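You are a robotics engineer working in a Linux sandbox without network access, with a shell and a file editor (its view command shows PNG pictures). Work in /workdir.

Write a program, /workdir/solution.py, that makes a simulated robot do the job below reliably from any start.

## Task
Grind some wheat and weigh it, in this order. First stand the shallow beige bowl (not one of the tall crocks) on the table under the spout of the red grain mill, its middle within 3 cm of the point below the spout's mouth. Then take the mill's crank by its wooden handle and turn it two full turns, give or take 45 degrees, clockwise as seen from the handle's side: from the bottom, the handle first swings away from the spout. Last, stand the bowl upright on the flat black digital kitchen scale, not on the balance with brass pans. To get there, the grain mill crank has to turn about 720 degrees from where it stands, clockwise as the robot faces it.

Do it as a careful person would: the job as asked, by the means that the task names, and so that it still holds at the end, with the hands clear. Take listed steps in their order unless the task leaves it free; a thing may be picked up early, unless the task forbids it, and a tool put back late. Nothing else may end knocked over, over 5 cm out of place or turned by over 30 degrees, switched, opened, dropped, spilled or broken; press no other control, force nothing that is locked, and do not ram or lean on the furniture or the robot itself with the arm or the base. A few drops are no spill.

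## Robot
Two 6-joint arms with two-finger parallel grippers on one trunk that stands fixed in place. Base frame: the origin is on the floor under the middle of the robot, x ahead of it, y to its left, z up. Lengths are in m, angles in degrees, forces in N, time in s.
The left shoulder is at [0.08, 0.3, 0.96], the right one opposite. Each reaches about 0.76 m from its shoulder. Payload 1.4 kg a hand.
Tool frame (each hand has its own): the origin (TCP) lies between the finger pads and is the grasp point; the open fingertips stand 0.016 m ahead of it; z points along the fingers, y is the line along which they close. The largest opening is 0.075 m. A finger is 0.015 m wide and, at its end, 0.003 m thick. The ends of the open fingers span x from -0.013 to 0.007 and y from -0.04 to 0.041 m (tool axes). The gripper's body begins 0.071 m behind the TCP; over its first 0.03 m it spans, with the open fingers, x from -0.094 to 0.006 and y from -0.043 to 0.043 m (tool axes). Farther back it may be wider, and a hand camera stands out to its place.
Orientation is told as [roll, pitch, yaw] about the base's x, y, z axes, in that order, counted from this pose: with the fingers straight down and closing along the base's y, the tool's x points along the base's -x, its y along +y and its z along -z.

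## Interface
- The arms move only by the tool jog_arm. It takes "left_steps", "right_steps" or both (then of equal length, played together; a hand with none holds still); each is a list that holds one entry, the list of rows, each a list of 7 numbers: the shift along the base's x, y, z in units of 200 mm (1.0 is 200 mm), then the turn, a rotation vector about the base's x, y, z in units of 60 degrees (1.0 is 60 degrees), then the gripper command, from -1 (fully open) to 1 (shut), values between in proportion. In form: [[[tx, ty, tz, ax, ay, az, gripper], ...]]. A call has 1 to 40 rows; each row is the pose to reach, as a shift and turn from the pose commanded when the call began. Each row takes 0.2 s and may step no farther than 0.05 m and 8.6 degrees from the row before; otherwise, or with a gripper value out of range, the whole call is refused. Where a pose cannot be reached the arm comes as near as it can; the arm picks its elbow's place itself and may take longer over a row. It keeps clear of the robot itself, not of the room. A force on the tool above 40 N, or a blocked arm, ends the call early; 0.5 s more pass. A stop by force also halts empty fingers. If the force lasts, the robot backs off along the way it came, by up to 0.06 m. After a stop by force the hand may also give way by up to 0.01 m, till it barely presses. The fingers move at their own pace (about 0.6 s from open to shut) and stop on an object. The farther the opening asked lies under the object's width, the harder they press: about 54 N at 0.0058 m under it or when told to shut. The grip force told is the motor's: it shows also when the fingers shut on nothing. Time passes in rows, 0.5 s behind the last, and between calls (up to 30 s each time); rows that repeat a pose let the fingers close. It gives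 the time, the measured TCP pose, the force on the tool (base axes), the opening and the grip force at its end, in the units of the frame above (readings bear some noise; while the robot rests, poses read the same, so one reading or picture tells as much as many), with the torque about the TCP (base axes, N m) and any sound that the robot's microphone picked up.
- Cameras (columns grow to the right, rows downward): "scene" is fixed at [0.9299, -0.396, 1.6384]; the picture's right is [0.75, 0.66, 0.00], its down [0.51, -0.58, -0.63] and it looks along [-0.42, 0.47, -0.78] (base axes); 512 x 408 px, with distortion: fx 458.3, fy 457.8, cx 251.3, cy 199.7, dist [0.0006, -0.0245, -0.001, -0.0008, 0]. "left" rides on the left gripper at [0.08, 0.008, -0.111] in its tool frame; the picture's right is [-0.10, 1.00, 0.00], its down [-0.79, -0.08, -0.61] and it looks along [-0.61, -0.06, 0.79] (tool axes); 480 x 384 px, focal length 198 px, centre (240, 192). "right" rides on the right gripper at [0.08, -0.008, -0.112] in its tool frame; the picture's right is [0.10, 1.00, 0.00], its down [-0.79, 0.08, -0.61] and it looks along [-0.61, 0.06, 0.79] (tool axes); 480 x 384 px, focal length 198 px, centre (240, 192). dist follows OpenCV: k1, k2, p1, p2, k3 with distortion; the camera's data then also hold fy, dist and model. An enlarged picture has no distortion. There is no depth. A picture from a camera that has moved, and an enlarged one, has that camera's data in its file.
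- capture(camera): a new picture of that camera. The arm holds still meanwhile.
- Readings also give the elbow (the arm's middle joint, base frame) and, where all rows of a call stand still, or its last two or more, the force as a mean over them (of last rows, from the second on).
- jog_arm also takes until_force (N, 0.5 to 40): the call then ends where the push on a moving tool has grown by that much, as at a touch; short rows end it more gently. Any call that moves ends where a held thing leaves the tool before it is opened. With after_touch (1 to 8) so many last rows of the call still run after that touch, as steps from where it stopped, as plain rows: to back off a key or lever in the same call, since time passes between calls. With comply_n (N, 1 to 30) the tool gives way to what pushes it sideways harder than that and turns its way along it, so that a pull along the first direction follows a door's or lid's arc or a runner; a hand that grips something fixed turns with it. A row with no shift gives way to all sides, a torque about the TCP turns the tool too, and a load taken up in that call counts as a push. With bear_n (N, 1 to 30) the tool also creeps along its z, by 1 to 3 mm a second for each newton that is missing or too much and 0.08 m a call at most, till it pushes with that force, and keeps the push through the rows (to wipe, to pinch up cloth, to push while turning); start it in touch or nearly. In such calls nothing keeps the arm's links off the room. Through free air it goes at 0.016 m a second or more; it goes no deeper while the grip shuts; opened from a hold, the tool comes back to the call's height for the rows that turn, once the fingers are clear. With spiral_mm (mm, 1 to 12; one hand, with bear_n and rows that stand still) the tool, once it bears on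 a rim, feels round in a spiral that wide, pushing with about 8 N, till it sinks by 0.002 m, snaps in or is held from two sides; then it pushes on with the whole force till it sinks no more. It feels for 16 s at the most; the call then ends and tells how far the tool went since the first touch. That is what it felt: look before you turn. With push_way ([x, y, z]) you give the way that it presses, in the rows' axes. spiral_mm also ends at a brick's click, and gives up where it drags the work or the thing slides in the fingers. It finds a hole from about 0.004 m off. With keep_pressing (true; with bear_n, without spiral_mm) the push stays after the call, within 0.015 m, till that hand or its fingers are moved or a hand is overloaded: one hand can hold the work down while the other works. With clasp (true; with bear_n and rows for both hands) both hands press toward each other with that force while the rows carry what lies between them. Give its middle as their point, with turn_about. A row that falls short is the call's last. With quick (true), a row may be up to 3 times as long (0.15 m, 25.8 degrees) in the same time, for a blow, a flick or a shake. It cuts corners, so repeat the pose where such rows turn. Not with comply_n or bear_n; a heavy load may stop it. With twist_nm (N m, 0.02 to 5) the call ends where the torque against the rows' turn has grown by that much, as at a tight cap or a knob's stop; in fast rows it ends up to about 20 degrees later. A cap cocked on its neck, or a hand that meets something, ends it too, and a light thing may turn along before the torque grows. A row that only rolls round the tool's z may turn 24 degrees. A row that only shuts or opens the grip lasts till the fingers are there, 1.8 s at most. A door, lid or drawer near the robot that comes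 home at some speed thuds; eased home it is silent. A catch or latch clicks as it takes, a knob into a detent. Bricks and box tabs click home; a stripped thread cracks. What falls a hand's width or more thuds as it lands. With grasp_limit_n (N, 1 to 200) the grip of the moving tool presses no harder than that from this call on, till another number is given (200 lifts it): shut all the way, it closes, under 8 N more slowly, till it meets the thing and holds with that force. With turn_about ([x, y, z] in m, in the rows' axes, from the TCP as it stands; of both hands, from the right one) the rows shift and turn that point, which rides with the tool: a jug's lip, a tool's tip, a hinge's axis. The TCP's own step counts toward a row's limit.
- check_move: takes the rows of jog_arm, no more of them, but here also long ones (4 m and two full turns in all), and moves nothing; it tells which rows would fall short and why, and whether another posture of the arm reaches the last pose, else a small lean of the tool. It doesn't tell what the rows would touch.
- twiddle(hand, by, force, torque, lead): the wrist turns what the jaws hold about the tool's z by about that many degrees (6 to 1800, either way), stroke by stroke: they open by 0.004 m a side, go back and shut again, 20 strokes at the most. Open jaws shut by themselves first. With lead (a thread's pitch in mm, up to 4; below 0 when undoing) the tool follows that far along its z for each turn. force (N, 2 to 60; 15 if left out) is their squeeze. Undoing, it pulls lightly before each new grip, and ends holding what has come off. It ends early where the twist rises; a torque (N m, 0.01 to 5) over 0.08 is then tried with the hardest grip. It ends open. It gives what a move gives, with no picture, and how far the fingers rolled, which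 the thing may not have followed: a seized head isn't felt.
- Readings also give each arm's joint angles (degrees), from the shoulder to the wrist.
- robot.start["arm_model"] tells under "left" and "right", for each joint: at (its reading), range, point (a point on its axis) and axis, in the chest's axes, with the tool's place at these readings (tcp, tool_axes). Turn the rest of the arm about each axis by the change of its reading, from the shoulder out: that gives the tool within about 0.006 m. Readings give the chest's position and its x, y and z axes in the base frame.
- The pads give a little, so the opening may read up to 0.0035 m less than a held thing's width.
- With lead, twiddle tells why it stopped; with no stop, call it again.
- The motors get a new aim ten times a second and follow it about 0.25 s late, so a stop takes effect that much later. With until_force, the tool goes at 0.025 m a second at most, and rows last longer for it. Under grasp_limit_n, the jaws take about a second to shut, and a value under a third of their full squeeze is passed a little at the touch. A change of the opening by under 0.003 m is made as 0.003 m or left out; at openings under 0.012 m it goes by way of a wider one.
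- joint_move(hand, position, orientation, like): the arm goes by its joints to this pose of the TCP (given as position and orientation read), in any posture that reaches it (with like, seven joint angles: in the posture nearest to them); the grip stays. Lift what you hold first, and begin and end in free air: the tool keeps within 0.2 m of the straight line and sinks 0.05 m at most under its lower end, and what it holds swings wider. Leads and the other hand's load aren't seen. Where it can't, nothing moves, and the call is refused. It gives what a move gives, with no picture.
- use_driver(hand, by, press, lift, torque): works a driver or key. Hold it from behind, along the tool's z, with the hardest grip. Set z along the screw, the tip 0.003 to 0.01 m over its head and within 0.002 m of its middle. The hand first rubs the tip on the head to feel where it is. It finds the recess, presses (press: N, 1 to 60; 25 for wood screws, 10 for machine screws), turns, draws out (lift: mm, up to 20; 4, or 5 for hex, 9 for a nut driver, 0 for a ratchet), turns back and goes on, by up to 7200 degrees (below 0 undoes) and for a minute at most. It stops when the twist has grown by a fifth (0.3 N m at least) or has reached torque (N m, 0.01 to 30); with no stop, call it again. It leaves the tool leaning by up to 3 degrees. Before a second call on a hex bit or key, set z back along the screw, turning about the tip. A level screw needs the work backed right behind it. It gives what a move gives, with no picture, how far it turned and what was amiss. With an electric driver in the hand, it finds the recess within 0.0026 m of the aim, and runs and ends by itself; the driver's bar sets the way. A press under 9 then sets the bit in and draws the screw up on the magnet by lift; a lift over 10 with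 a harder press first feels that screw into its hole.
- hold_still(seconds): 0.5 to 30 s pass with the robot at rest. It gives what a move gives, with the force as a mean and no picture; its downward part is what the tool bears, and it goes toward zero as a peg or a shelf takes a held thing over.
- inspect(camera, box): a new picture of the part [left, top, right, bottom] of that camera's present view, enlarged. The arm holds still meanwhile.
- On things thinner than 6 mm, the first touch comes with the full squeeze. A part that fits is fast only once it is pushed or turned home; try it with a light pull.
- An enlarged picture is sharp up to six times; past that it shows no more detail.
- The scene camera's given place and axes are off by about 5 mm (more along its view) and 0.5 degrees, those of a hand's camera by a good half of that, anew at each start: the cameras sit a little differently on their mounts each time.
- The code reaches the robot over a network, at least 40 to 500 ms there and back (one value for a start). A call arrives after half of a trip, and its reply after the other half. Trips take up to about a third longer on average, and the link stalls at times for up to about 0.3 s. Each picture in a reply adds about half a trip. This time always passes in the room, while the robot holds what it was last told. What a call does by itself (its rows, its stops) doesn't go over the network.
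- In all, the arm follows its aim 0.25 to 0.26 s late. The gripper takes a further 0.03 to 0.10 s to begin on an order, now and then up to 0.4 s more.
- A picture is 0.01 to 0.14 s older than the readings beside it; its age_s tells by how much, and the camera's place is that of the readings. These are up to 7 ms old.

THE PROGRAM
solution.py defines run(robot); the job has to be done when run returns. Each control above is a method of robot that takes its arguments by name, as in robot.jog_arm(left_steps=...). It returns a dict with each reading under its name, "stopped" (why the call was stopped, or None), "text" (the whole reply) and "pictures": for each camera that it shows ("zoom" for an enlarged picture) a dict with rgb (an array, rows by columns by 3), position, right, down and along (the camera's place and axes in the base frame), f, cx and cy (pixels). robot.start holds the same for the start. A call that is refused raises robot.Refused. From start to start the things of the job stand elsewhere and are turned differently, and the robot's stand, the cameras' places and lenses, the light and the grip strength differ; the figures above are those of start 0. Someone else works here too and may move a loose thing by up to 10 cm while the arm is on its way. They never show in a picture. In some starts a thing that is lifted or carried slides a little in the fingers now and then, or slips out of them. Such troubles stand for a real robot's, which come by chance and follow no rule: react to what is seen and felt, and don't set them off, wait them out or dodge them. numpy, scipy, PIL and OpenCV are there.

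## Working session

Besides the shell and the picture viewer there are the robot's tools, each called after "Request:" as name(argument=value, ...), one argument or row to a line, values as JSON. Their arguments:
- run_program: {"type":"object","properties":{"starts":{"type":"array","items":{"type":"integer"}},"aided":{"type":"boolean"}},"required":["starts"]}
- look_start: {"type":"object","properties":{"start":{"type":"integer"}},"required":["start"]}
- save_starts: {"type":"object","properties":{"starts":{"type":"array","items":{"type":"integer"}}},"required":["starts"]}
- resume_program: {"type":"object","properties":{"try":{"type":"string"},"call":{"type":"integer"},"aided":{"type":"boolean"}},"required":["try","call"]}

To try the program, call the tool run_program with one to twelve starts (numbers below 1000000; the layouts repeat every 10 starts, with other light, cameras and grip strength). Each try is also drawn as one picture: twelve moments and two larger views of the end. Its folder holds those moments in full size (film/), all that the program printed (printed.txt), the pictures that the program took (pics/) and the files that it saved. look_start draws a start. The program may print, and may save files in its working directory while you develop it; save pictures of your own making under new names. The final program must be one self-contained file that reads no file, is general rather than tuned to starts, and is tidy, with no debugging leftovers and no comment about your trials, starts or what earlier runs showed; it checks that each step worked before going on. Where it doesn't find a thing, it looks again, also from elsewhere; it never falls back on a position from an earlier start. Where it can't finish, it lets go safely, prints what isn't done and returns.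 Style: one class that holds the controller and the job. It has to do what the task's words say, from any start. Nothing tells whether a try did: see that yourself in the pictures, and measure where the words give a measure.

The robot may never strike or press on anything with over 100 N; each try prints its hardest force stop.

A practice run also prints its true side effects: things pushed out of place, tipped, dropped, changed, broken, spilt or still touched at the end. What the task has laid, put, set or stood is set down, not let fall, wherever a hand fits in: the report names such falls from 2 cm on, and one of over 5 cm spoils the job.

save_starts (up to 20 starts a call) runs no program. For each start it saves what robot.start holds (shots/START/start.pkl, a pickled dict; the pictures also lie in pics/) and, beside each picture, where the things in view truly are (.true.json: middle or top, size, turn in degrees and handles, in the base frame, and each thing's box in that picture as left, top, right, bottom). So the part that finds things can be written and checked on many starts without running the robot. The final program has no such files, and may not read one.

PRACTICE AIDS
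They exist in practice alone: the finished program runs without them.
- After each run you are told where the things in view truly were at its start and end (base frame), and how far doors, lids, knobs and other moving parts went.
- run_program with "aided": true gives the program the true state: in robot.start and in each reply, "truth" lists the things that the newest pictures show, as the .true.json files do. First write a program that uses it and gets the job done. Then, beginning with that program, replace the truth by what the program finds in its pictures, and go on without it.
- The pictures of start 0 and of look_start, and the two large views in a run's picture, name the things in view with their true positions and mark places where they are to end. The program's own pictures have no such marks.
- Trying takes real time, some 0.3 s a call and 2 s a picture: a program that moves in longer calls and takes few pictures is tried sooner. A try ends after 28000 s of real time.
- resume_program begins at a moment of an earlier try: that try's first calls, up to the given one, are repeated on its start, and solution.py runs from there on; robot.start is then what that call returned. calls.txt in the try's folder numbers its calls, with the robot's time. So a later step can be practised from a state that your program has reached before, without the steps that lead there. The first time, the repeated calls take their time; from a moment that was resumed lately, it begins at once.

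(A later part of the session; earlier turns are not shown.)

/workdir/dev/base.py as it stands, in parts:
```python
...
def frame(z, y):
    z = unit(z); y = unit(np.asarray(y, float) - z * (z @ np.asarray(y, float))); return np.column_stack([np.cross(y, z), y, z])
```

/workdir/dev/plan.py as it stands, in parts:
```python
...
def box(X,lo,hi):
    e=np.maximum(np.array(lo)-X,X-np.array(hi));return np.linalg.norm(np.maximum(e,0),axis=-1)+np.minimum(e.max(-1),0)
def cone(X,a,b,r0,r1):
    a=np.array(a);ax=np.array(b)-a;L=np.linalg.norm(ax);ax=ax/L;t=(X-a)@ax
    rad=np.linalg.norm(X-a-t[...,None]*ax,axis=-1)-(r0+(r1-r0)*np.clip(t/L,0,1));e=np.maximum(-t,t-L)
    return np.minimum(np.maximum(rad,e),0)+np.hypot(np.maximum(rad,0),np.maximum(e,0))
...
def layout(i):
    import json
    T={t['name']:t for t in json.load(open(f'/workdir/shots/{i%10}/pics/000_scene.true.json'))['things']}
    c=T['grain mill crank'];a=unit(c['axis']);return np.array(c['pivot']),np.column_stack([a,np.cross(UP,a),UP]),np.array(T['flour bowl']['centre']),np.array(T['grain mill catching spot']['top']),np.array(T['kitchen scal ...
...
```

View /workdir/pics/mont.png

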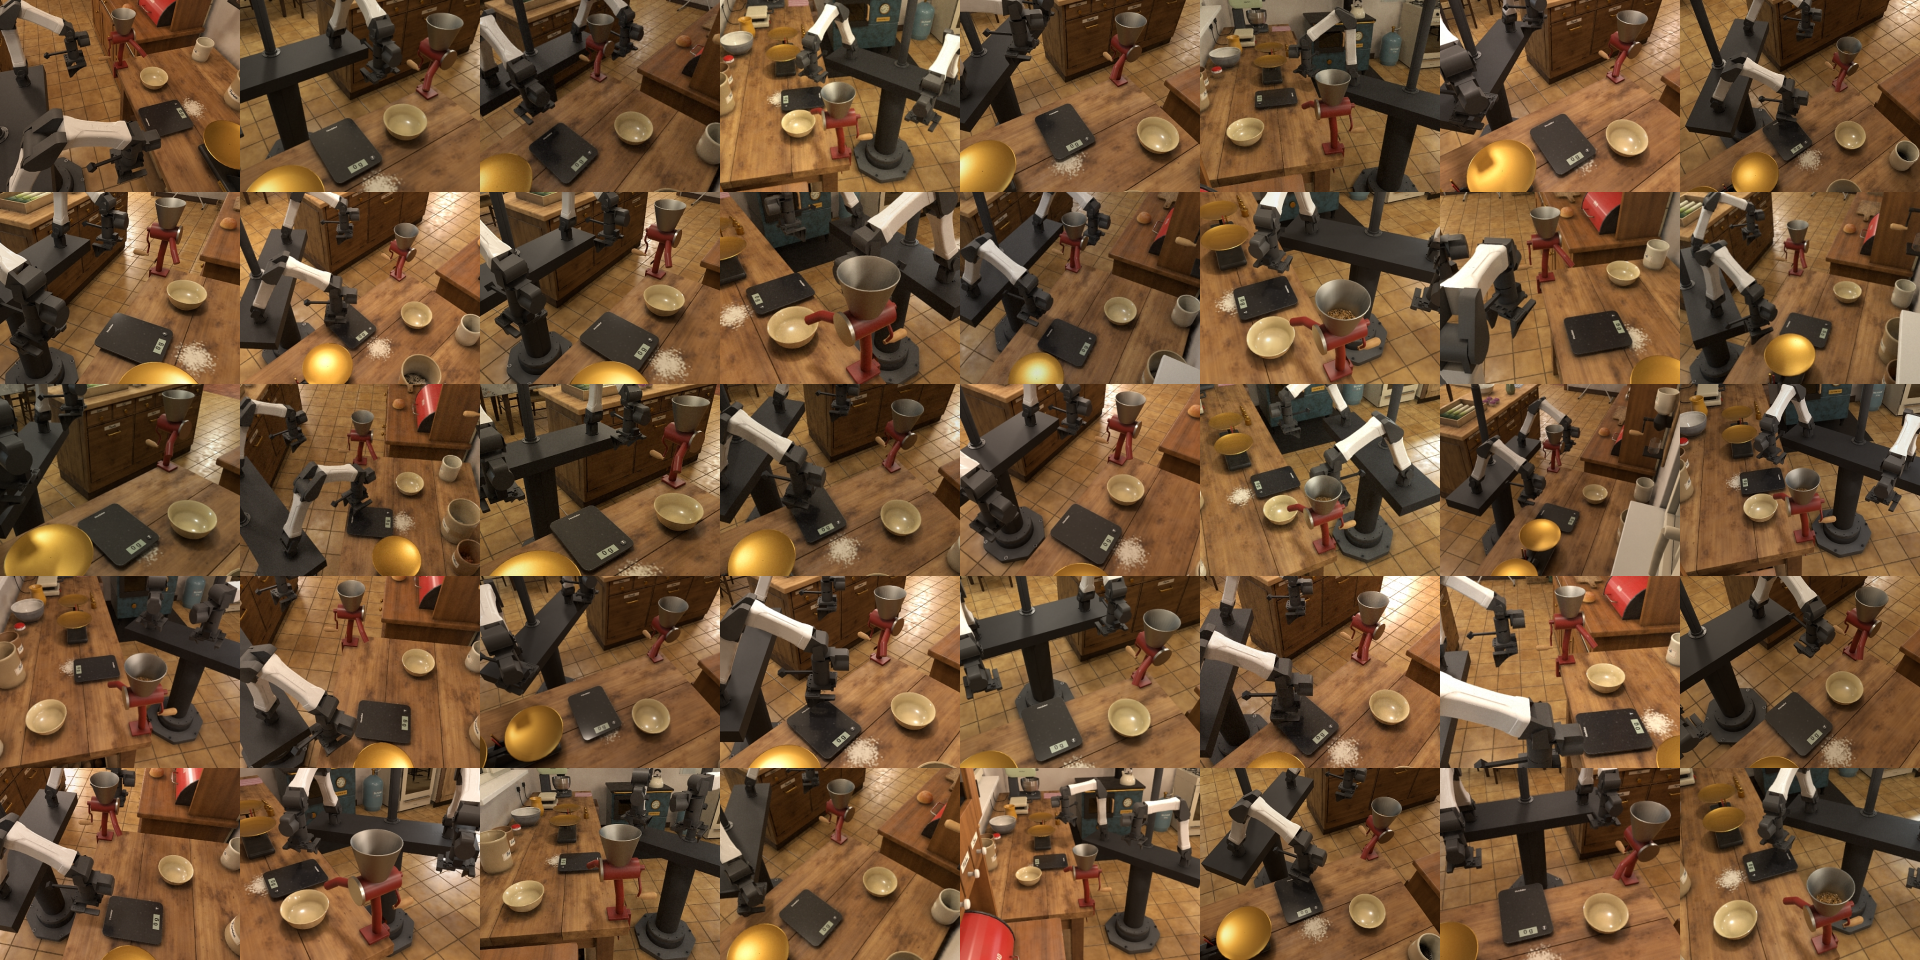

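```bash
cd /workdir/dev; cat > p1_head.py <<'EOF'
"""Grind wheat and weigh it: bowl under the spout, two turns of the crank, bowl onto the scale.

Poses are 4 x 4 matrices, lengths metres, angles radians. Things are found by fitting their
outlines to the scene camera's picture. Before each grip the same fit in the hand's own camera
tells how far the hand truly is from where it is read.
"""
import cv2
import numpy as np
from scipy.optimize import least_squares
from scipy.sparse.csgraph import dijkstra
from scipy.spatial.transform import Rotation

DEG = np.pi / 180
AHEAD, LEFT, UP = np.eye(3)
SIDES = {"left": 1, "right": -1}
FINGERS_DOWN = np.diag([-1.0, 1.0, -1.0])

# The arms.
UPPER_ARM, FOREARM, WRIST, HAND, TCP_OFFSET = 0.264, 0.2522, 0.074, 0.1664, 0.0438
ELBOW_STRAIGHT = 13.77 * DEG
JOINT_LOW = np.array([-148, -88, 2, -88, 8, -118]) * DEG
JOINT_HIGH = np.array([148, 118, 175, 88, 172, 118]) * DEG
WIDE_OPEN = 0.075

# Round parts are cones: (one end, other end, their radii, which end circles show as edges).
# The mill's frame: origin on the crank's axle, x along it over the table, z up.
TABLE_HEIGHT = 0.84
AXLE_HEIGHT = 0.2
MILL = [((-0.002, 0, 0), (0.109, 0, 0), (0.0325, 0.0325), (1, 0)),
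        ((0.109, 0, 0), (0.117, 0, 0), (0.037, 0.037), (1, 1)),
        ((-0.024, 0, 0), (-0.002, 0, 0), (0.0085, 0.0085), (1, 0)),
        ((0.0593, 0, 0.025), (0.0593, 0, 0.1244), (0.0324, 0.0595), (0, 1)),
        ((0.088, -0.0196, -0.009), (0.12, -0.09, -0.03), (0.012, 0.012), (0, 0)),
        ((0.12, -0.09, -0.03), (0.144, -0.119, -0.06), (0.012, 0.012), (0, 1)),
        ((0.045, 0, -0.19), (0.0467, 0, -0.12), (0.014, 0.014), (0, 0)),
        ((0.0467, 0, -0.12), (0.058, 0, -0.025), (0.014, 0.014), (0, 0))]
CRANK = [((-0.0814, 0, -0.12), (-0.0732, 0, -0.12), (0.0082, 0.013), (1, 1)),
         ((-0.0732, 0, -0.12), (-0.0378, 0, -0.12), (0.013, 0.012), (0, 0)),
         ((-0.0378, 0, -0.12), (-0.0186, 0, -0.12), (0.012, 0.0057), (0, 0)),
         ((-0.015, 0, 0), (-0.015, -0.016, -0.04), (0.0045, 0.0045), (0, 0)),
         ((-0.015, -0.016, -0.04), (-0.015, 0.014, -0.08), (0.0045, 0.0045), (0, 0)),
         ((-0.015, 0.014, -0.08), (-0.015, 0, -0.12), (0.0045, 0.0045), (0, 0))]
HANDLE = np.array([-0.056, 0, -0.12])
BELOW_SPOUT = np.array([0.15, -0.124, -AXLE_HEIGHT])

# The bowl's and the scale's frames stand on the table; the scale's x points to its display.
BOWL_RADIUS, BOWL_HEIGHT, BOWL_FOOT, WALL_LEAN = 0.075, 0.061, 0.041, 14 * DEG
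BOWL = [((0, 0, 0), (0, 0, 0.01), (BOWL_FOOT, 0.054), (0, 0)),
        ((0, 0, 0.01), (0, 0, 0.022), (0.054, 0.0635), (0, 0)),
        ((0, 0, 0.022), (0, 0, 0.04), (0.0635, 0.0695), (0, 0)),
        ((0, 0, 0.04), (0, 0, 0.06), (0.0695, BOWL_RADIUS), (0, 1))]
SCALE_CORNER = np.array([0.11, 0.085, 0.018])
SCALE_PAN = np.array([-0.018, 0, 0.018])
SCALE_DISPLAY = np.array([0.086, -0.012, 0.018])


def unit(vector):
    return vector / np.maximum(np.linalg.norm(vector, axis=-1, keepdims=True), 1e-12)


def shifted(vector):
    """Pose(s) that shift by the vector(s)."""
    vector = np.asarray(vector, float)
    pose = np.tile(np.eye(4), vector.shape[:-1] + (1, 1))
    pose[..., :3, 3] = vector
    return pose


def turned(axis, angle=1.0):
    """Pose(s) that turn about the axis by the angle(s), times the axis' length."""
    vector = np.multiply.outer(angle, np.asarray(axis, float))
    pose = shifted(0 * vector)
    matrices = Rotation.from_rotvec(vector.reshape(-1, 3)).as_matrix()
    pose[..., :3, :3] = matrices.reshape(vector.shape + (3,))
    return pose


def carried(pose, points):
    """Points given in the pose's frame, in the frame around it."""
    return points @ np.swapaxes(pose[..., :3, :3], -1, -2) + (
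        pose[..., None, :3, 3] if pose.ndim > 2 else pose[:3, 3])


def local(pose, points):
    """Points in the pose's own frame."""
    return (points - pose[:3, 3]) @ pose[:3, :3]


def difference(start, end):
    """The shift and the rotation vector, in base axes, from one pose to another."""
    turn = Rotation.from_matrix(end[:3, :3] @ start[:3, :3].T).as_rotvec()
    return np.r_[end[:3, 3] - start[:3, 3], turn]


def stepped(pose, step, about=None):
    """The pose shifted by step[:3] and turned by step[3:] about a point (else its origin)."""
    about = pose[:3, 3] if about is None else about
    return shifted(about + step[:3]) @ turned(step[3:6]) @ shifted(-about) @ pose


def ramp(value, zero, one):
    return np.clip((value - zero) / (one - zero), 0, 1)


def ring(radius, height, count):
    angle = np.linspace(0, 2 * np.pi, count, endpoint=False)
    return np.column_stack([radius * np.cos(angle), radius * np.sin(angle), np.full(count, height)])


def box_gap(points, low, high):
    """Signed distance of points from a box."""
    beyond = np.maximum(np.asarray(low) - points, points - np.asarray(high))
    return np.linalg.norm(np.maximum(beyond, 0), axis=-1) + np.minimum(beyond.max(-1), 0)


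def cone_gap(points, cones):
    """Signed distance of points from the nearest of some cones."""
    gap = np.full(points.shape[:-1], np.inf)
    for start, end, radii, _ in cones:
        axis = np.subtract(end, start)
        length = np.linalg.norm(axis)
        offset = points - start
        along = offset @ (axis / length)
        across = np.sqrt(np.maximum((offset * offset).sum(-1) - along * along, 0))
        side = across - np.interp(along, [0, length], radii)
        cap = np.maximum(-along, along - length)
        gap = np.minimum(gap, np.minimum(np.maximum(side, cap), 0)
                         + np.hypot(np.maximum(side, 0), np.maximum(cap, 0)))
    return gap


def placed(pose, cones):
    return [(*carried(pose, np.array(cone[:2], float)), *cone[2:]) for cone in cones]


class GrindAndWeigh:
    """Finds the things, plans the arms' ways and does the job."""

    def __init__(self, robot):
        self.robot = robot
        self.reading = robot.start
        self.aim = {hand: self.read_pose(hand) for hand in SIDES}
        self.opening = dict.fromkeys(SIDES, WIDE_OPEN)
        self.error = dict.fromkeys(SIDES, (np.eye(4), np.eye(4)))
        self.known_errors = {hand: [] for hand in SIDES}
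        self.things = {}
        self.crank_angle = 0.0
        self.holder = None
        self.random = np.random.default_rng(0)

EOF
cat > p2_arm.py <<'EOF'
    # ------------------------------------------------------------------ the arms' geometry

    @staticmethod
    def forward(hand, joints):
        """The tool's pose, and shoulder, elbow, the two wrist joints and the wrist motor."""
        side = SIDES[hand]
        swing, lift, elbow, pitch, bend, roll = np.moveaxis(joints[..., None], -2, 0)
        out = AHEAD * np.cos(swing) - side * LEFT * np.sin(swing)

        def leaning(angle):
            return out * np.sin(angle) + UP * np.cos(angle)

        shoulder = np.array([0.06, 0.3 * side, 0.96]) + 0.02 * out
        middle = shoulder + UPPER_ARM * leaning(lift)
        wrist = middle + FOREARM * leaning(lift + elbow - ELBOW_STRAIGHT)
        link, below = leaning(lift + elbow + pitch), leaning(lift + elbow + pitch + np.pi / 2)
        knuckle = wrist + WRIST * link
        z = link * np.sin(bend) - side * np.cross(UP, out) * np.cos(bend)
        x = below * np.cos(roll) - side * np.cross(z, below) * np.sin(roll)
        pose = shifted(knuckle + HAND * z + TCP_OFFSET * x)
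        pose[..., :3, :3] = np.stack([x, np.cross(z, x), z], -1)
        return pose, (shoulder, middle, wrist, knuckle, knuckle - 0.06 * below)

    @staticmethod
    def inverse(hand, pose):
        """The joint angles for tool pose(s), and how much reach is left over."""
        side = SIDES[hand]
        x, z = pose[..., :3, 0], pose[..., :3, 2]
        knuckle = pose[..., :3, 3] - HAND * z - TCP_OFFSET * x - [0.06, 0.3 * side, 0.96]
        out = unit(knuckle * [1, 1, 0])
        lean = (np.arctan2((z * out).sum(-1), z[..., 2]) + np.pi / 2) % (2 * np.pi) - np.pi / 2
        far = (knuckle * out).sum(-1) - 0.02 - WRIST * np.sin(lean)
        high = knuckle[..., 2] - WRIST * np.cos(lean)
        span = np.hypot(far, high)
        fold = np.arccos(np.clip((span ** 2 - UPPER_ARM ** 2 - FOREARM ** 2)
                                 / (2 * UPPER_ARM * FOREARM), -1, 1))
        lift = np.arctan2(far, high) - np.arctan2(FOREARM * np.sin(fold),
                                                  UPPER_ARM + FOREARM * np.cos(fold))
        below = out * np.cos(lean)[..., None] - UP * np.sin(lean)[..., None]
        joints = [-side * np.arctan2(out[..., 1], out[..., 0]), lift, fold + ELBOW_STRAIGHT,
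                  lean - lift - fold - ELBOW_STRAIGHT,
                  np.arccos(np.clip(-side * (z * np.cross(UP, out)).sum(-1), -1, 1)),
                  -side * np.arctan2((x * np.cross(z, below)).sum(-1), (x * below).sum(-1))]
        return np.stack(joints, -1), UPPER_ARM + FOREARM - span

    def read_pose(self, hand):
        pose = shifted(self.reading[hand + "_position"])
        turn = Rotation.from_euler("xyz", self.reading[hand + "_orientation"], degrees=True)
        pose[:3, :3] = turn.as_matrix() @ FINGERS_DOWN
        return pose

    def read_joints(self, hand):
        return np.delete(self.reading[hand + "_joint angles"], 2) * DEG

    def truly(self, hand, read):
        """Where the hand is among the things when it is read at this pose."""
        shift, turn = self.error[hand]
        return shift @ read @ turn

    def as_read(self, hand, true):
        shift, turn = self.error[hand]
        return np.linalg.inv(shift) @ true @ turn.T

    def balls(self, hand, joints, opening):
        """Centres and radii of balls that cover the arm; the last nine are its links."""
        pose, (shoulder, elbow, wrist, knuckle, motor) = self.forward(hand, joints)
        tool = [(-0.044, 0, z, 0.031) for z in (-0.1, -0.135, -0.17)]
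        tool += [(x, y, -0.068, 0.016) for x in (-0.082, -0.044, -0.006) for y in (-0.03, 0, 0.03)]
        tool += [(0.085, 0, -0.115, 0.018), (0.045, 0, -0.12, 0.01), (0.01, 0, -0.12, 0.01),
                 (-0.082, 0, -0.09, 0.016)]
        finger = [(x, 0.018, -0.049, 0.011) for x in (-0.086, -0.058, -0.03, -0.002)]
        finger += [(-0.035, 0.008, -0.024, 0.008), (0, 0.008, -0.02, 0.008),
                   (-0.014, 0.003, -0.002, 0.005), (0.002, 0.001, 0.011, 0.006)]
        tool += [(x, s * (y + opening / 2), z, r) for x, y, z, r in finger for s in (1, -1)]
        tool = np.array(tool)
        links = [motor, (wrist + motor) / 2, wrist, shoulder + 0.7 * (elbow - shoulder)]
        links += [elbow + (wrist - elbow) * part for part in (0, 0.2, 0.4, 0.6, 0.8)]
        centres = [carried(self.truly(hand, pose), tool[:, :3]),
                   np.stack(links, -2) + self.error[hand][0][:3, 3]]
        radii = np.r_[tool[:, 3], 0.038, 0.035, 0.04, 0.035, 0.05, 0.045, 0.04, 0.035, 0.035]
        return np.concatenate(centres, -2), radii

    def present_balls(self, hand):
        return self.balls(hand, self.read_joints(hand), self.opening[hand])

EOF
cat > p3_see.py <<'EOF'
    # ------------------------------------------------------------------ seeing

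    @staticmethod
    def project(picture, points):
        """Pixels of points in the base frame; those behind the camera land far outside."""
        ray = points - picture["position"]
        depth = np.maximum(ray @ picture["along"], 1e-3)
        x, y = ray @ picture["right"] / depth, ray @ picture["down"] / depth
        k1, k2, p1, p2, k3 = picture.get("dist", np.zeros(5))
        square = np.minimum(x * x + y * y, 1)
        gain = 1 + square * (k1 + square * (k2 + square * k3))
        u = x * gain + 2 * p1 * x * y + p2 * (square + 2 * x * x)
        v = y * gain + 2 * p2 * x * y + p1 * (square + 2 * y * y)
        pixels = np.stack([picture["cx"] + picture["f"] * u,
                           picture["cy"] + picture.get("fy", picture["f"]) * v], -1)
        return np.where(depth[..., None] > 0.02, np.clip(pixels, -1e4, 1e4), -1e4)

    @staticmethod
    def sample(plane, pixels):
        """A picture's values at pixels, zero outside it."""
        flat = pixels.reshape(-1, 2).astype(np.float32)
        grid = np.resize(flat, (len(flat) // 512 + 1, 512, 2))
        values = cv2.remap(plane, grid, None, cv2.INTER_LINEAR)
        values = values.reshape((-1,) + plane.shape[2:])[:len(flat)]
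        return values.reshape(pixels.shape[:-1] + plane.shape[2:])

    @staticmethod
    def prepared(picture):
        """The picture with planes for finding edges, and with maps of the things' colours."""
        rgb = cv2.GaussianBlur(np.asarray(picture["rgb"], np.float32), (0, 0), 1.0)
        red, green, blue = np.moveaxis(np.log(rgb + 8), 2, 0)
        redness, yellowness, light = red - green, green - blue, (red + green + blue) / 3
        return dict(picture, planes=np.dstack([0.4 * light, 1.5 * redness, yellowness]),
                    mill=ramp(redness - yellowness, 0.05, 0.3),
                    bowl=(ramp(redness, 0.33, 0.22) * ramp(yellowness, 0.2, 0.3)
                          * ramp(yellowness, 0.7, 0.55)),
                    scale=ramp(redness + yellowness, 0.62, 0.42),
                    brass=ramp(yellowness - redness, 0.35, 0.55))

    def picture(self, camera):
        return self.prepared(self.robot.capture(camera=camera)["pictures"][camera])

    @staticmethod
    def cone_outline(cones, eye, spacing):
        """Points on the cones' edges as seen from the eye, the edges' ways, and ways outward."""
        parts = []
        for start, end, radii, circles in cones:
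            ends = np.array([start, end], float)
            length = np.linalg.norm(ends[1] - ends[0])
            axis = (ends[1] - ends[0]) / length
            along = (eye - ends[0]) @ axis
            toward = eye - ends[0] - along * axis
            cosine = (radii[0] + (radii[1] - radii[0]) * along / length) / np.linalg.norm(toward)
            toward = unit(toward)
            aside = np.cross(axis, toward)
            for sign in (1, -1) if abs(cosine) < 1 else ():
                out = cosine * toward + sign * np.sqrt(1 - cosine ** 2) * aside
                first, last = ends + np.outer(radii, out)
                count = int(length / spacing) + 1
                points = first + np.outer((np.arange(count) + 0.5) / count, last - first)
                parts.append(np.broadcast_arrays(points, unit(last - first), out))
            for centre, radius, shows in zip(ends, radii, circles):
                if shows:
                    out = ring(1, 0, max(12, int(2 * np.pi * radius / spacing)))
                    out = out @ np.array([toward, aside, axis])
                    parts.append((centre + radius * out, np.cross(axis, out), out))
        return np.concatenate(parts, 1)

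    @staticmethod
    def scale_outline(eye):
        """As cone_outline: the top's far edges and the foot of the near sides."""
        parts = []
        for out in (AHEAD, -AHEAD, LEFT, -LEFT):
            way = np.cross(UP, out)
            half = abs(way @ SCALE_CORNER) - 0.015
            middle = out * SCALE_CORNER
            middle[2] = 0.004 if (eye - middle) @ out > 0 else SCALE_CORNER[2]
            points = middle + np.outer(np.arange(-half, half, 0.005), way)
            parts.append(np.broadcast_arrays(points, way, out))
        return np.concatenate(parts, 1)

    def outline(self, picture, name, pose, crank_angle):
        """A thing's edges that the camera can see: points in the thing's frame, their pixels,
        the outward normals there, which points are the crank's, and the share that is in view."""
        eye = local(pose, picture["position"])
        solids = {"mill": MILL, "bowl": BOWL, "scale": []}[name]
        edges = self.cone_outline(solids, eye, 0.004) if solids else self.scale_outline(eye)
        fixed = edges.shape[1]
        if name == "mill":
            crank = placed(turned(AHEAD, crank_angle), CRANK)
            edges = np.concatenate([edges, self.cone_outline(crank, eye, 0.004)], 1)
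            solids = solids + crank
        points, ways, outward = edges
        steps = np.r_[0:0.02:0.004, 0.02:0.26:0.012] / 0.26
        sight = (eye - points) * np.minimum(1, 0.26 / np.linalg.norm(eye - points, axis=1))[:, None]
        rays = points[:, None] + sight[:, None] * steps[:, None]
        facing = cone_gap(rays, solids).min(1) > -0.0007
        world = carried(pose, points)
        pixels = self.project(picture, world)
        seen = facing & ((pixels > 4) & (pixels < np.array(picture["rgb"].shape[1::-1]) - 5)).all(1)
        if name != "mill" and "mill" in self.things:
            seen &= cone_gap(local(self.things["mill"], carried(pose, rays)), MILL).min(1) > 0.002
        seen &= ~self.hidden(picture, world, pixels)
        tangent = unit(self.project(picture, carried(pose, points + 1e-4 * ways)) - pixels)
        normal = tangent[:, ::-1] * [1, -1]
        away = self.project(picture, carried(pose, points + 1e-4 * outward)) - pixels
        normal *= np.where((normal * away).sum(1) < 0, -1, 1)[:, None]
        moving = np.arange(len(points)) >= fixed
        share = seen.sum() / max(facing.sum(), 1)
        return points[seen], pixels[seen], normal[seen], moving[seen], share

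    def hidden(self, picture, points, pixels):
        """Which points the robot hides from the camera."""
        hidden = np.zeros(len(points), bool)
        if "gripper" in picture:
            hidden |= self.sample(picture["gripper"], pixels) > 0
        sight = picture["position"] - points
        for hand in SIDES:
            if hand != picture.get("hand"):
                centres, radii = self.present_balls(hand)
                offset = centres - points[:, None]
                along = np.einsum("pbk,pk->pb", offset, unit(sight))
                hidden |= ((along > 0) & (along < np.linalg.norm(sight, axis=1)[:, None])
                           & ((offset ** 2).sum(2) - along ** 2 < (radii + 0.008) ** 2)).any(1)
        return hidden

    def find_edges(self, picture, pixels, normals, reach):
        """How far along each normal the nearest clear edge lies, and how clear it is."""
        steps = np.arange(-reach - 2.0, reach + 2.5)
        profile = self.sample(picture["planes"], pixels[:, None] + normals[:, None] * steps[:, None])
        slope = np.linalg.norm(profile[:, 2:] - profile[:, :-2], axis=2)
        steps = steps[1:-1]
        liking = np.minimum(slope, 0.12 + 0.2 * slope) * np.exp(-0.5 * (steps / reach) ** 2)
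        best = np.clip(liking.argmax(1), 1, len(steps) - 2)
        before, peak, after = (slope[np.arange(len(best)), best + k] for k in (-1, 0, 1))
        fine = 0.5 * (before - after) / np.minimum(before - 2 * peak + after, -1e-6)
        return steps[best] + np.clip(fine, -1, 1), peak

    def fit(self, picture, name, guess, spread, about=None, step=None, reaches=(8, 6, 4, 3, 2)):
        """Fit a thing's outline to the picture by a step from the guess: shift, turn and turn of
        the crank, each likely within its spread. Gives the share of edges that match, and the step."""
        step = np.zeros(7) if step is None else step
        match = 0.0
        for reach in reaches:
            start = step[6]
            points, pixels, normals, moving, share = self.outline(
                picture, name, stepped(guess, step, about), self.crank_angle + start)
            if share < 0.25:
                return 0.0, step
            distance, strength = self.find_edges(picture, pixels, normals, reach)
            found = pixels + normals * distance[:, None]
            match = np.mean((abs(distance) < 1.3) & (strength > 0.045))

            def misfit(trial):
                moved = np.where(moving[:, None], carried(turned(AHEAD, trial[6] - start), points), points)
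                drawn = self.project(picture, carried(stepped(guess, trial, about), moved))
                miss = ((drawn - found) * normals).sum(1) / max(1.0, reach / 3)
                tamed = np.sign(miss) * np.sqrt(np.log1p(miss ** 2))
                return np.r_[0.7 * tamed * np.minimum(strength / 0.08, 1), trial / spread]

            step = least_squares(misfit, step, x_scale=spread, max_nfev=5).x
        return match, step

    def on_table(self, points, margin):
        """Whether points lie over the table, to whose corner the mill is clamped."""
        inward = local(self.things["mill"], points)
        return (inward[..., 0] > margin) & (inward[..., 1] < 0.06 - margin)

    def guesses(self, picture, name):
        """A few upright poses within reach at which the picture has the thing's colours."""
        if name == "mill":
            inside = np.concatenate([np.linspace(*MILL[k][:2], 4) for k in (0, 4, 5, 6, 7)])
            outside = np.r_[ring(0.03, 0.1, 4), ring(0.11, 0.03, 8), ring(0.08, -0.14, 8)] + 0.055 * AHEAD
            height, yaws = TABLE_HEIGHT + AXLE_HEIGHT, np.arange(0, 360, 10) * DEG
        elif name == "bowl":
            inside = np.r_[ring(0.03, BOWL_HEIGHT, 8), ring(0.062, BOWL_HEIGHT, 16)]
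            outside = ring(0.092, BOWL_HEIGHT, 24)
            height, yaws = TABLE_HEIGHT, np.zeros(1)
        else:
            border = ring(1, 0, 24) / abs(ring(1, 0, 24)).max(1, keepdims=True)
            inside = np.r_[border, 0.5 * border[::3]] * (SCALE_CORNER - 0.015) + 0.015 * UP
            outside = border * (SCALE_CORNER + 0.02) + 0.01 * UP
            height, yaws = TABLE_HEIGHT, np.arange(0, 180, 10) * DEG
        places = np.mgrid[-0.1:1.1:0.008, -1.1:1.1:0.008, height:height + 1].reshape(3, -1).T
        likely = self.sample(picture[name], self.project(picture, places[:, None] + inside[:4])).max(1) > 0.5
        likely &= np.hypot(places[:, 0] - 0.06, abs(places[:, 1]) - 0.3) < 1.0
        if name != "mill":
            likely &= self.on_table(places, 0.04)
        else:
            likely = self.sample(cv2.dilate(picture[name], np.ones((25, 25))), self.project(picture, places)) > 0.9
        places = places[likely]
        if len(places) == 0:
            return []
        scores = np.zeros((len(places), len(yaws)))
        for index, yaw in enumerate(yaws):
            for probes, sign in ((inside, 1), (outside, -1)):
                pixels = self.project(picture, places[:, None] + carried(turned(UP, yaw), probes))
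                scores[:, index] += sign * self.sample(picture[name], pixels).mean(1)
        guesses = []
        while len(guesses) < 5 and scores.max() > 0.2:
            place, yaw = np.unravel_index(scores.argmax(), scores.shape)
            guesses.append(shifted(places[place]) @ turned(UP, yaws[yaw]))
            near = np.linalg.norm(places - places[place], axis=1) < 0.03
            scores[np.ix_(near, np.cos(yaws - yaws[yaw]) > np.cos(25 * DEG))] = 0
        return guesses

    def locate(self, picture, name):
        """Look for a thing anywhere in the picture, and note its pose if it is there."""
        tilt = (3 if "hand" in picture else 0.5) * DEG
        spread = np.array([0.02, 0.02, 0.006, tilt, tilt, 10 * DEG, 2 * DEG])
        best, least = None, 0.5
        for guess in self.guesses(picture, name):
            match, step = self.fit(picture, name, guess, spread)
            pose = stepped(guess, step)
            if match > least and abs(step[2]) < 0.04:
                sight = pose[:3, 3] - picture["position"]
                yaw = np.arctan2(pose[1, 0], pose[0, 0])
                best, least = shifted(pose[:3, 3] - sight * step[2] / sight[2]) @ turned(UP, yaw), match
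        self.last_match = least
        if best is None:
            return False
        if name == "scale":
            ends = carried(best @ turned(UP, np.array([0, np.pi])), SCALE_DISPLAY + ring(0.008, 0, 8))
            colour = np.median(self.sample(picture["planes"], self.project(picture, ends)), axis=1)
            paleness = colour @ [1, -2, 1]
            best = best @ turned(UP, np.pi * paleness.argmax())
        self.things[name] = best
        return True

EOF
cat > build.sh <<'EOF'
#!/bin/bash
cd /workdir/dev; cat p[0-9]_*.py > sol.py; python3 -m py_compile sol.py
EOF
chmod +x build.sh; ./build.sh
cat > t4.py <<'EOF'
import sys,time,pickle,types
from sol import *
from plan import layout
from multiprocessing import Pool
def one(i):
    s=pickle.load(open(f'../shots/{i}/start.pkl','rb'));j=GrindAndWeigh(types.SimpleNamespace(start=s));p=j.prepared(s['pictures']['scene'])
    piv,M,b,spot,pan=layout(i);out=[];t=time.time();e0=np.zeros(3)
    for n,X,loc in(('mill',piv,0*UP),('bowl',b-[0,0,.031],0*UP),('scale',pan,SCALE_PAN)):
        if j.locate(p,n):
            T=j.things[n];e=(carried(T,loc)-X)*1000;yaw=np.degrees(np.arctan2(*(M.T@T[:3,0])[1::-1]))
            out.append([j.last_match,*(e-e0)[:2],yaw*(n!='bowl')])
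            if n=='mill': e0=e
        else: out.append([0,99,99,99])
    return np.array(out),time.time()-t
if __name__=='__main__':
    idx=eval(sys.argv[1]);res=Pool(2).map(one,idx);A=np.array([r[0] for r in res]);np.set_printoptions(suppress=True,linewidth=200)
    print('time',np.mean([r[1] for r in res]));print('median abs',np.median(abs(A),0).round(2).tolist());print('p90',np.percentile(abs(A),90,axis=0).round(2).tolist())
    for i,a in zip(idx,A):
        if a[:,0].min()<0.65 or abs(a[0,1:3]).max()>25 or abs(a[1:,1:3]).max()>8 or abs(a[:,3]).max()>3: print(i,a.round(2).tolist())
EOF
export OMP_NUM_THREADS=1 OPENBLAS_NUM_THREADS=1; time python3 t4.py 'range(80)'
```

```text
multiprocessing.pool.RemoteTraceback: 
"""
Traceback (most recent call last):
  File "/workdir/dev/t4.py", line 9, in one
    if j.locate(p,n):
       ~~~~~~~~^^^^^
  File "/workdir/dev/sol.py", line 447, in locate
    for guess in self.guesses(picture, name):
                 ~~~~~~~~~~~~^^^^^^^^^^^^^^^
  File "/workdir/dev/sol.py", line 423, in guesses
    likely &= self.on_table(places, 0.04)
              ~~~~~~~~~~~~~^^^^^^^^^^^^^^
  File "/workdir/dev/sol.py", line 401, in on_table
    inward = local(self.things["mill"], points)
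                   ~~~~~~~~~~~^^^^^^^^
KeyError: 'mill'
"""

The above exception was the direct cause of the following exception:

Traceback (most recent call last):
  File "/workdir/dev/t4.py", line 16, in <module>
    idx=eval(sys.argv[1]);res=Pool(2).map(one,idx);A=np.array([r[0] for r in res]);np.set_printoptions(suppress=True,linewidth=200)
                              ~~~~~~~~~~~^^^^^^^^^
KeyError: 'mill'

real	0m35.234s
user	1m0.602s
sys	0m0.933s
```

```bash
cd /workdir; ls; ls dev; cat dev/p1_head.py dev/p2_arm.py
```

```text
__pycache__
dev
pics
runs
shots
solution.py
start0
__pycache__
base.py
base2.py
build.sh
cal.pkl
e1.py
e2.py
kin.py
millfit.py
mk.sh
mont.py
p1_head.py
p2_arm.py
p3_see.py
plan.py
sol.py
t1.py
t2.py
t3.py
t4.py
tri.py
view.py
vis.py
"""Grind wheat and weigh it: bowl under the spout, two turns of the crank, bowl onto the scale.

Poses are 4 x 4 matrices, lengths metres, angles radians. Things are found by fitting their
outlines to the scene camera's picture. Before each grip the same fit in the hand's own camera
tells how far the hand truly is from where it is read.
"""
import cv2
import numpy as np
from scipy.optimize import least_squares
from scipy.sparse.csgraph import dijkstra
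from scipy.spatial.transform import Rotation

DEG = np.pi / 180
AHEAD, LEFT, UP = np.eye(3)
SIDES = {"left": 1, "right": -1}
FINGERS_DOWN = np.diag([-1.0, 1.0, -1.0])

# The arms.
UPPER_ARM, FOREARM, WRIST, HAND, TCP_OFFSET = 0.264, 0.2522, 0.074, 0.1664, 0.0438
ELBOW_STRAIGHT = 13.77 * DEG
JOINT_LOW = np.array([-148, -88, 2, -88, 8, -118]) * DEG
JOINT_HIGH = np.array([148, 118, 175, 88, 172, 118]) * DEG
WIDE_OPEN = 0.075

# Round parts are cones: (one end, other end, their radii, which end circles show as edges).
# The mill's frame: origin on the crank's axle, x along it over the table, z up.
TABLE_HEIGHT = 0.84
AXLE_HEIGHT = 0.2
MILL = [((-0.002, 0, 0), (0.109, 0, 0), (0.0325, 0.0325), (1, 0)),
        ((0.109, 0, 0), (0.117, 0, 0), (0.037, 0.037), (1, 1)),
        ((-0.024, 0, 0), (-0.002, 0, 0), (0.0085, 0.0085), (1, 0)),
        ((0.0593, 0, 0.025), (0.0593, 0, 0.1244), (0.0324, 0.0595), (0, 1)),
        ((0.088, -0.0196, -0.009), (0.12, -0.09, -0.03), (0.012, 0.012), (0, 0)),
        ((0.12, -0.09, -0.03), (0.144, -0.119, -0.06), (0.012, 0.012), (0, 1)),
        ((0.045, 0, -0.19), (0.0467, 0, -0.12), (0.014, 0.014), (0, 0)),
        ((0.0467, 0, -0.12), (0.058, 0, -0.025), (0.014, 0.014), (0, 0))]
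CRANK = [((-0.0814, 0, -0.12), (-0.0732, 0, -0.12), (0.0082, 0.013), (1, 1)),
         ((-0.0732, 0, -0.12), (-0.0378, 0, -0.12), (0.013, 0.012), (0, 0)),
         ((-0.0378, 0, -0.12), (-0.0186, 0, -0.12), (0.012, 0.0057), (0, 0)),
         ((-0.015, 0, 0), (-0.015, -0.016, -0.04), (0.0045, 0.0045), (0, 0)),
         ((-0.015, -0.016, -0.04), (-0.015, 0.014, -0.08), (0.0045, 0.0045), (0, 0)),
         ((-0.015, 0.014, -0.08), (-0.015, 0, -0.12), (0.0045, 0.0045), (0, 0))]
HANDLE = np.array([-0.056, 0, -0.12])
BELOW_SPOUT = np.array([0.15, -0.124, -AXLE_HEIGHT])

# The bowl's and the scale's frames stand on the table; the scale's x points to its display.
BOWL_RADIUS, BOWL_HEIGHT, BOWL_FOOT, WALL_LEAN = 0.075, 0.061, 0.041, 14 * DEG
BOWL = [((0, 0, 0), (0, 0, 0.01), (BOWL_FOOT, 0.054), (0, 0)),
        ((0, 0, 0.01), (0, 0, 0.022), (0.054, 0.0635), (0, 0)),
        ((0, 0, 0.022), (0, 0, 0.04), (0.0635, 0.0695), (0, 0)),
        ((0, 0, 0.04), (0, 0, 0.06), (0.0695, BOWL_RADIUS), (0, 1))]
SCALE_CORNER = np.array([0.11, 0.085, 0.018])
SCALE_PAN = np.array([-0.018, 0, 0.018])
SCALE_DISPLAY = np.array([0.086, -0.012, 0.018])


def unit(vector):
    return vector / np.maximum(np.linalg.norm(vector, axis=-1, keepdims=True), 1e-12)


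def shifted(vector):
    """Pose(s) that shift by the vector(s)."""
    vector = np.asarray(vector, float)
    pose = np.tile(np.eye(4), vector.shape[:-1] + (1, 1))
    pose[..., :3, 3] = vector
    return pose


def turned(axis, angle=1.0):
    """Pose(s) that turn about the axis by the angle(s), times the axis' length."""
    vector = np.multiply.outer(angle, np.asarray(axis, float))
    pose = shifted(0 * vector)
    matrices = Rotation.from_rotvec(vector.reshape(-1, 3)).as_matrix()
    pose[..., :3, :3] = matrices.reshape(vector.shape + (3,))
    return pose


def carried(pose, points):
    """Points given in the pose's frame, in the frame around it."""
    return points @ np.swapaxes(pose[..., :3, :3], -1, -2) + (
        pose[..., None, :3, 3] if pose.ndim > 2 else pose[:3, 3])


def local(pose, points):
    """Points in the pose's own frame."""
    return (points - pose[:3, 3]) @ pose[:3, :3]


def difference(start, end):
    """The shift and the rotation vector, in base axes, from one pose to another."""
    turn = Rotation.from_matrix(end[:3, :3] @ start[:3, :3].T).as_rotvec()
    return np.r_[end[:3, 3] - start[:3, 3], turn]


def stepped(pose, step, about=None):
    """The pose shifted by step[:3] and turned by step[3:] about a point (else its origin)."""
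    about = pose[:3, 3] if about is None else about
    return shifted(about + step[:3]) @ turned(step[3:6]) @ shifted(-about) @ pose


def ramp(value, zero, one):
    return np.clip((value - zero) / (one - zero), 0, 1)


def ring(radius, height, count):
    angle = np.linspace(0, 2 * np.pi, count, endpoint=False)
    return np.column_stack([radius * np.cos(angle), radius * np.sin(angle), np.full(count, height)])


def box_gap(points, low, high):
    """Signed distance of points from a box."""
    beyond = np.maximum(np.asarray(low) - points, points - np.asarray(high))
    return np.linalg.norm(np.maximum(beyond, 0), axis=-1) + np.minimum(beyond.max(-1), 0)


def cone_gap(points, cones):
    """Signed distance of points from the nearest of some cones."""
    gap = np.full(points.shape[:-1], np.inf)
    for start, end, radii, _ in cones:
        axis = np.subtract(end, start)
        length = np.linalg.norm(axis)
        offset = points - start
        along = offset @ (axis / length)
        across = np.sqrt(np.maximum((offset * offset).sum(-1) - along * along, 0))
        side = across - np.interp(along, [0, length], radii)
        cap = np.maximum(-along, along - length)
        gap = np.minimum(gap, np.minimum(np.maximum(side, cap), 0)
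                         + np.hypot(np.maximum(side, 0), np.maximum(cap, 0)))
    return gap


def placed(pose, cones):
    return [(*carried(pose, np.array(cone[:2], float)), *cone[2:]) for cone in cones]


class GrindAndWeigh:
    """Finds the things, plans the arms' ways and does the job."""

    def __init__(self, robot):
        self.robot = robot
        self.reading = robot.start
        self.aim = {hand: self.read_pose(hand) for hand in SIDES}
        self.opening = dict.fromkeys(SIDES, WIDE_OPEN)
        self.error = dict.fromkeys(SIDES, (np.eye(4), np.eye(4)))
        self.known_errors = {hand: [] for hand in SIDES}
        self.things = {}
        self.crank_angle = 0.0
        self.holder = None
        self.random = np.random.default_rng(0)

    # ------------------------------------------------------------------ the arms' geometry

    @staticmethod
    def forward(hand, joints):
        """The tool's pose, and shoulder, elbow, the two wrist joints and the wrist motor."""
        side = SIDES[hand]
        swing, lift, elbow, pitch, bend, roll = np.moveaxis(joints[..., None], -2, 0)
        out = AHEAD * np.cos(swing) - side * LEFT * np.sin(swing)

        def leaning(angle):
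            return out * np.sin(angle) + UP * np.cos(angle)

        shoulder = np.array([0.06, 0.3 * side, 0.96]) + 0.02 * out
        middle = shoulder + UPPER_ARM * leaning(lift)
        wrist = middle + FOREARM * leaning(lift + elbow - ELBOW_STRAIGHT)
        link, below = leaning(lift + elbow + pitch), leaning(lift + elbow + pitch + np.pi / 2)
        knuckle = wrist + WRIST * link
        z = link * np.sin(bend) - side * np.cross(UP, out) * np.cos(bend)
        x = below * np.cos(roll) - side * np.cross(z, below) * np.sin(roll)
        pose = shifted(knuckle + HAND * z + TCP_OFFSET * x)
        pose[..., :3, :3] = np.stack([x, np.cross(z, x), z], -1)
        return pose, (shoulder, middle, wrist, knuckle, knuckle - 0.06 * below)

    @staticmethod
    def inverse(hand, pose):
        """The joint angles for tool pose(s), and how much reach is left over."""
        side = SIDES[hand]
        x, z = pose[..., :3, 0], pose[..., :3, 2]
        knuckle = pose[..., :3, 3] - HAND * z - TCP_OFFSET * x - [0.06, 0.3 * side, 0.96]
        out = unit(knuckle * [1, 1, 0])
        lean = (np.arctan2((z * out).sum(-1), z[..., 2]) + np.pi / 2) % (2 * np.pi) - np.pi / 2
        far = (knuckle * out).sum(-1) - 0.02 - WRIST * np.sin(lean)
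        high = knuckle[..., 2] - WRIST * np.cos(lean)
        span = np.hypot(far, high)
        fold = np.arccos(np.clip((span ** 2 - UPPER_ARM ** 2 - FOREARM ** 2)
                                 / (2 * UPPER_ARM * FOREARM), -1, 1))
        lift = np.arctan2(far, high) - np.arctan2(FOREARM * np.sin(fold),
                                                  UPPER_ARM + FOREARM * np.cos(fold))
        below = out * np.cos(lean)[..., None] - UP * np.sin(lean)[..., None]
        joints = [-side * np.arctan2(out[..., 1], out[..., 0]), lift, fold + ELBOW_STRAIGHT,
                  lean - lift - fold - ELBOW_STRAIGHT,
                  np.arccos(np.clip(-side * (z * np.cross(UP, out)).sum(-1), -1, 1)),
                  -side * np.arctan2((x * np.cross(z, below)).sum(-1), (x * below).sum(-1))]
        return np.stack(joints, -1), UPPER_ARM + FOREARM - span

    def read_pose(self, hand):
        pose = shifted(self.reading[hand + "_position"])
        turn = Rotation.from_euler("xyz", self.reading[hand + "_orientation"], degrees=True)
        pose[:3, :3] = turn.as_matrix() @ FINGERS_DOWN
        return pose

    def read_joints(self, hand):
        return np.delete(self.reading[hand + "_joint angles"], 2) * DEG

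    def truly(self, hand, read):
        """Where the hand is among the things when it is read at this pose."""
        shift, turn = self.error[hand]
        return shift @ read @ turn

    def as_read(self, hand, true):
        shift, turn = self.error[hand]
        return np.linalg.inv(shift) @ true @ turn.T

    def balls(self, hand, joints, opening):
        """Centres and radii of balls that cover the arm; the last nine are its links."""
        pose, (shoulder, elbow, wrist, knuckle, motor) = self.forward(hand, joints)
        tool = [(-0.044, 0, z, 0.031) for z in (-0.1, -0.135, -0.17)]
        tool += [(x, y, -0.068, 0.016) for x in (-0.082, -0.044, -0.006) for y in (-0.03, 0, 0.03)]
        tool += [(0.085, 0, -0.115, 0.018), (0.045, 0, -0.12, 0.01), (0.01, 0, -0.12, 0.01),
                 (-0.082, 0, -0.09, 0.016)]
        finger = [(x, 0.018, -0.049, 0.011) for x in (-0.086, -0.058, -0.03, -0.002)]
        finger += [(-0.035, 0.008, -0.024, 0.008), (0, 0.008, -0.02, 0.008),
                   (-0.014, 0.003, -0.002, 0.005), (0.002, 0.001, 0.011, 0.006)]
        tool += [(x, s * (y + opening / 2), z, r) for x, y, z, r in finger for s in (1, -1)]
        tool = np.array(tool)
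        links = [motor, (wrist + motor) / 2, wrist, shoulder + 0.7 * (elbow - shoulder)]
        links += [elbow + (wrist - elbow) * part for part in (0, 0.2, 0.4, 0.6, 0.8)]
        centres = [carried(self.truly(hand, pose), tool[:, :3]),
                   np.stack(links, -2) + self.error[hand][0][:3, 3]]
        radii = np.r_[tool[:, 3], 0.038, 0.035, 0.04, 0.035, 0.05, 0.045, 0.04, 0.035, 0.035]
        return np.concatenate(centres, -2), radii

    def present_balls(self, hand):
        return self.balls(hand, self.read_joints(hand), self.opening[hand])
```

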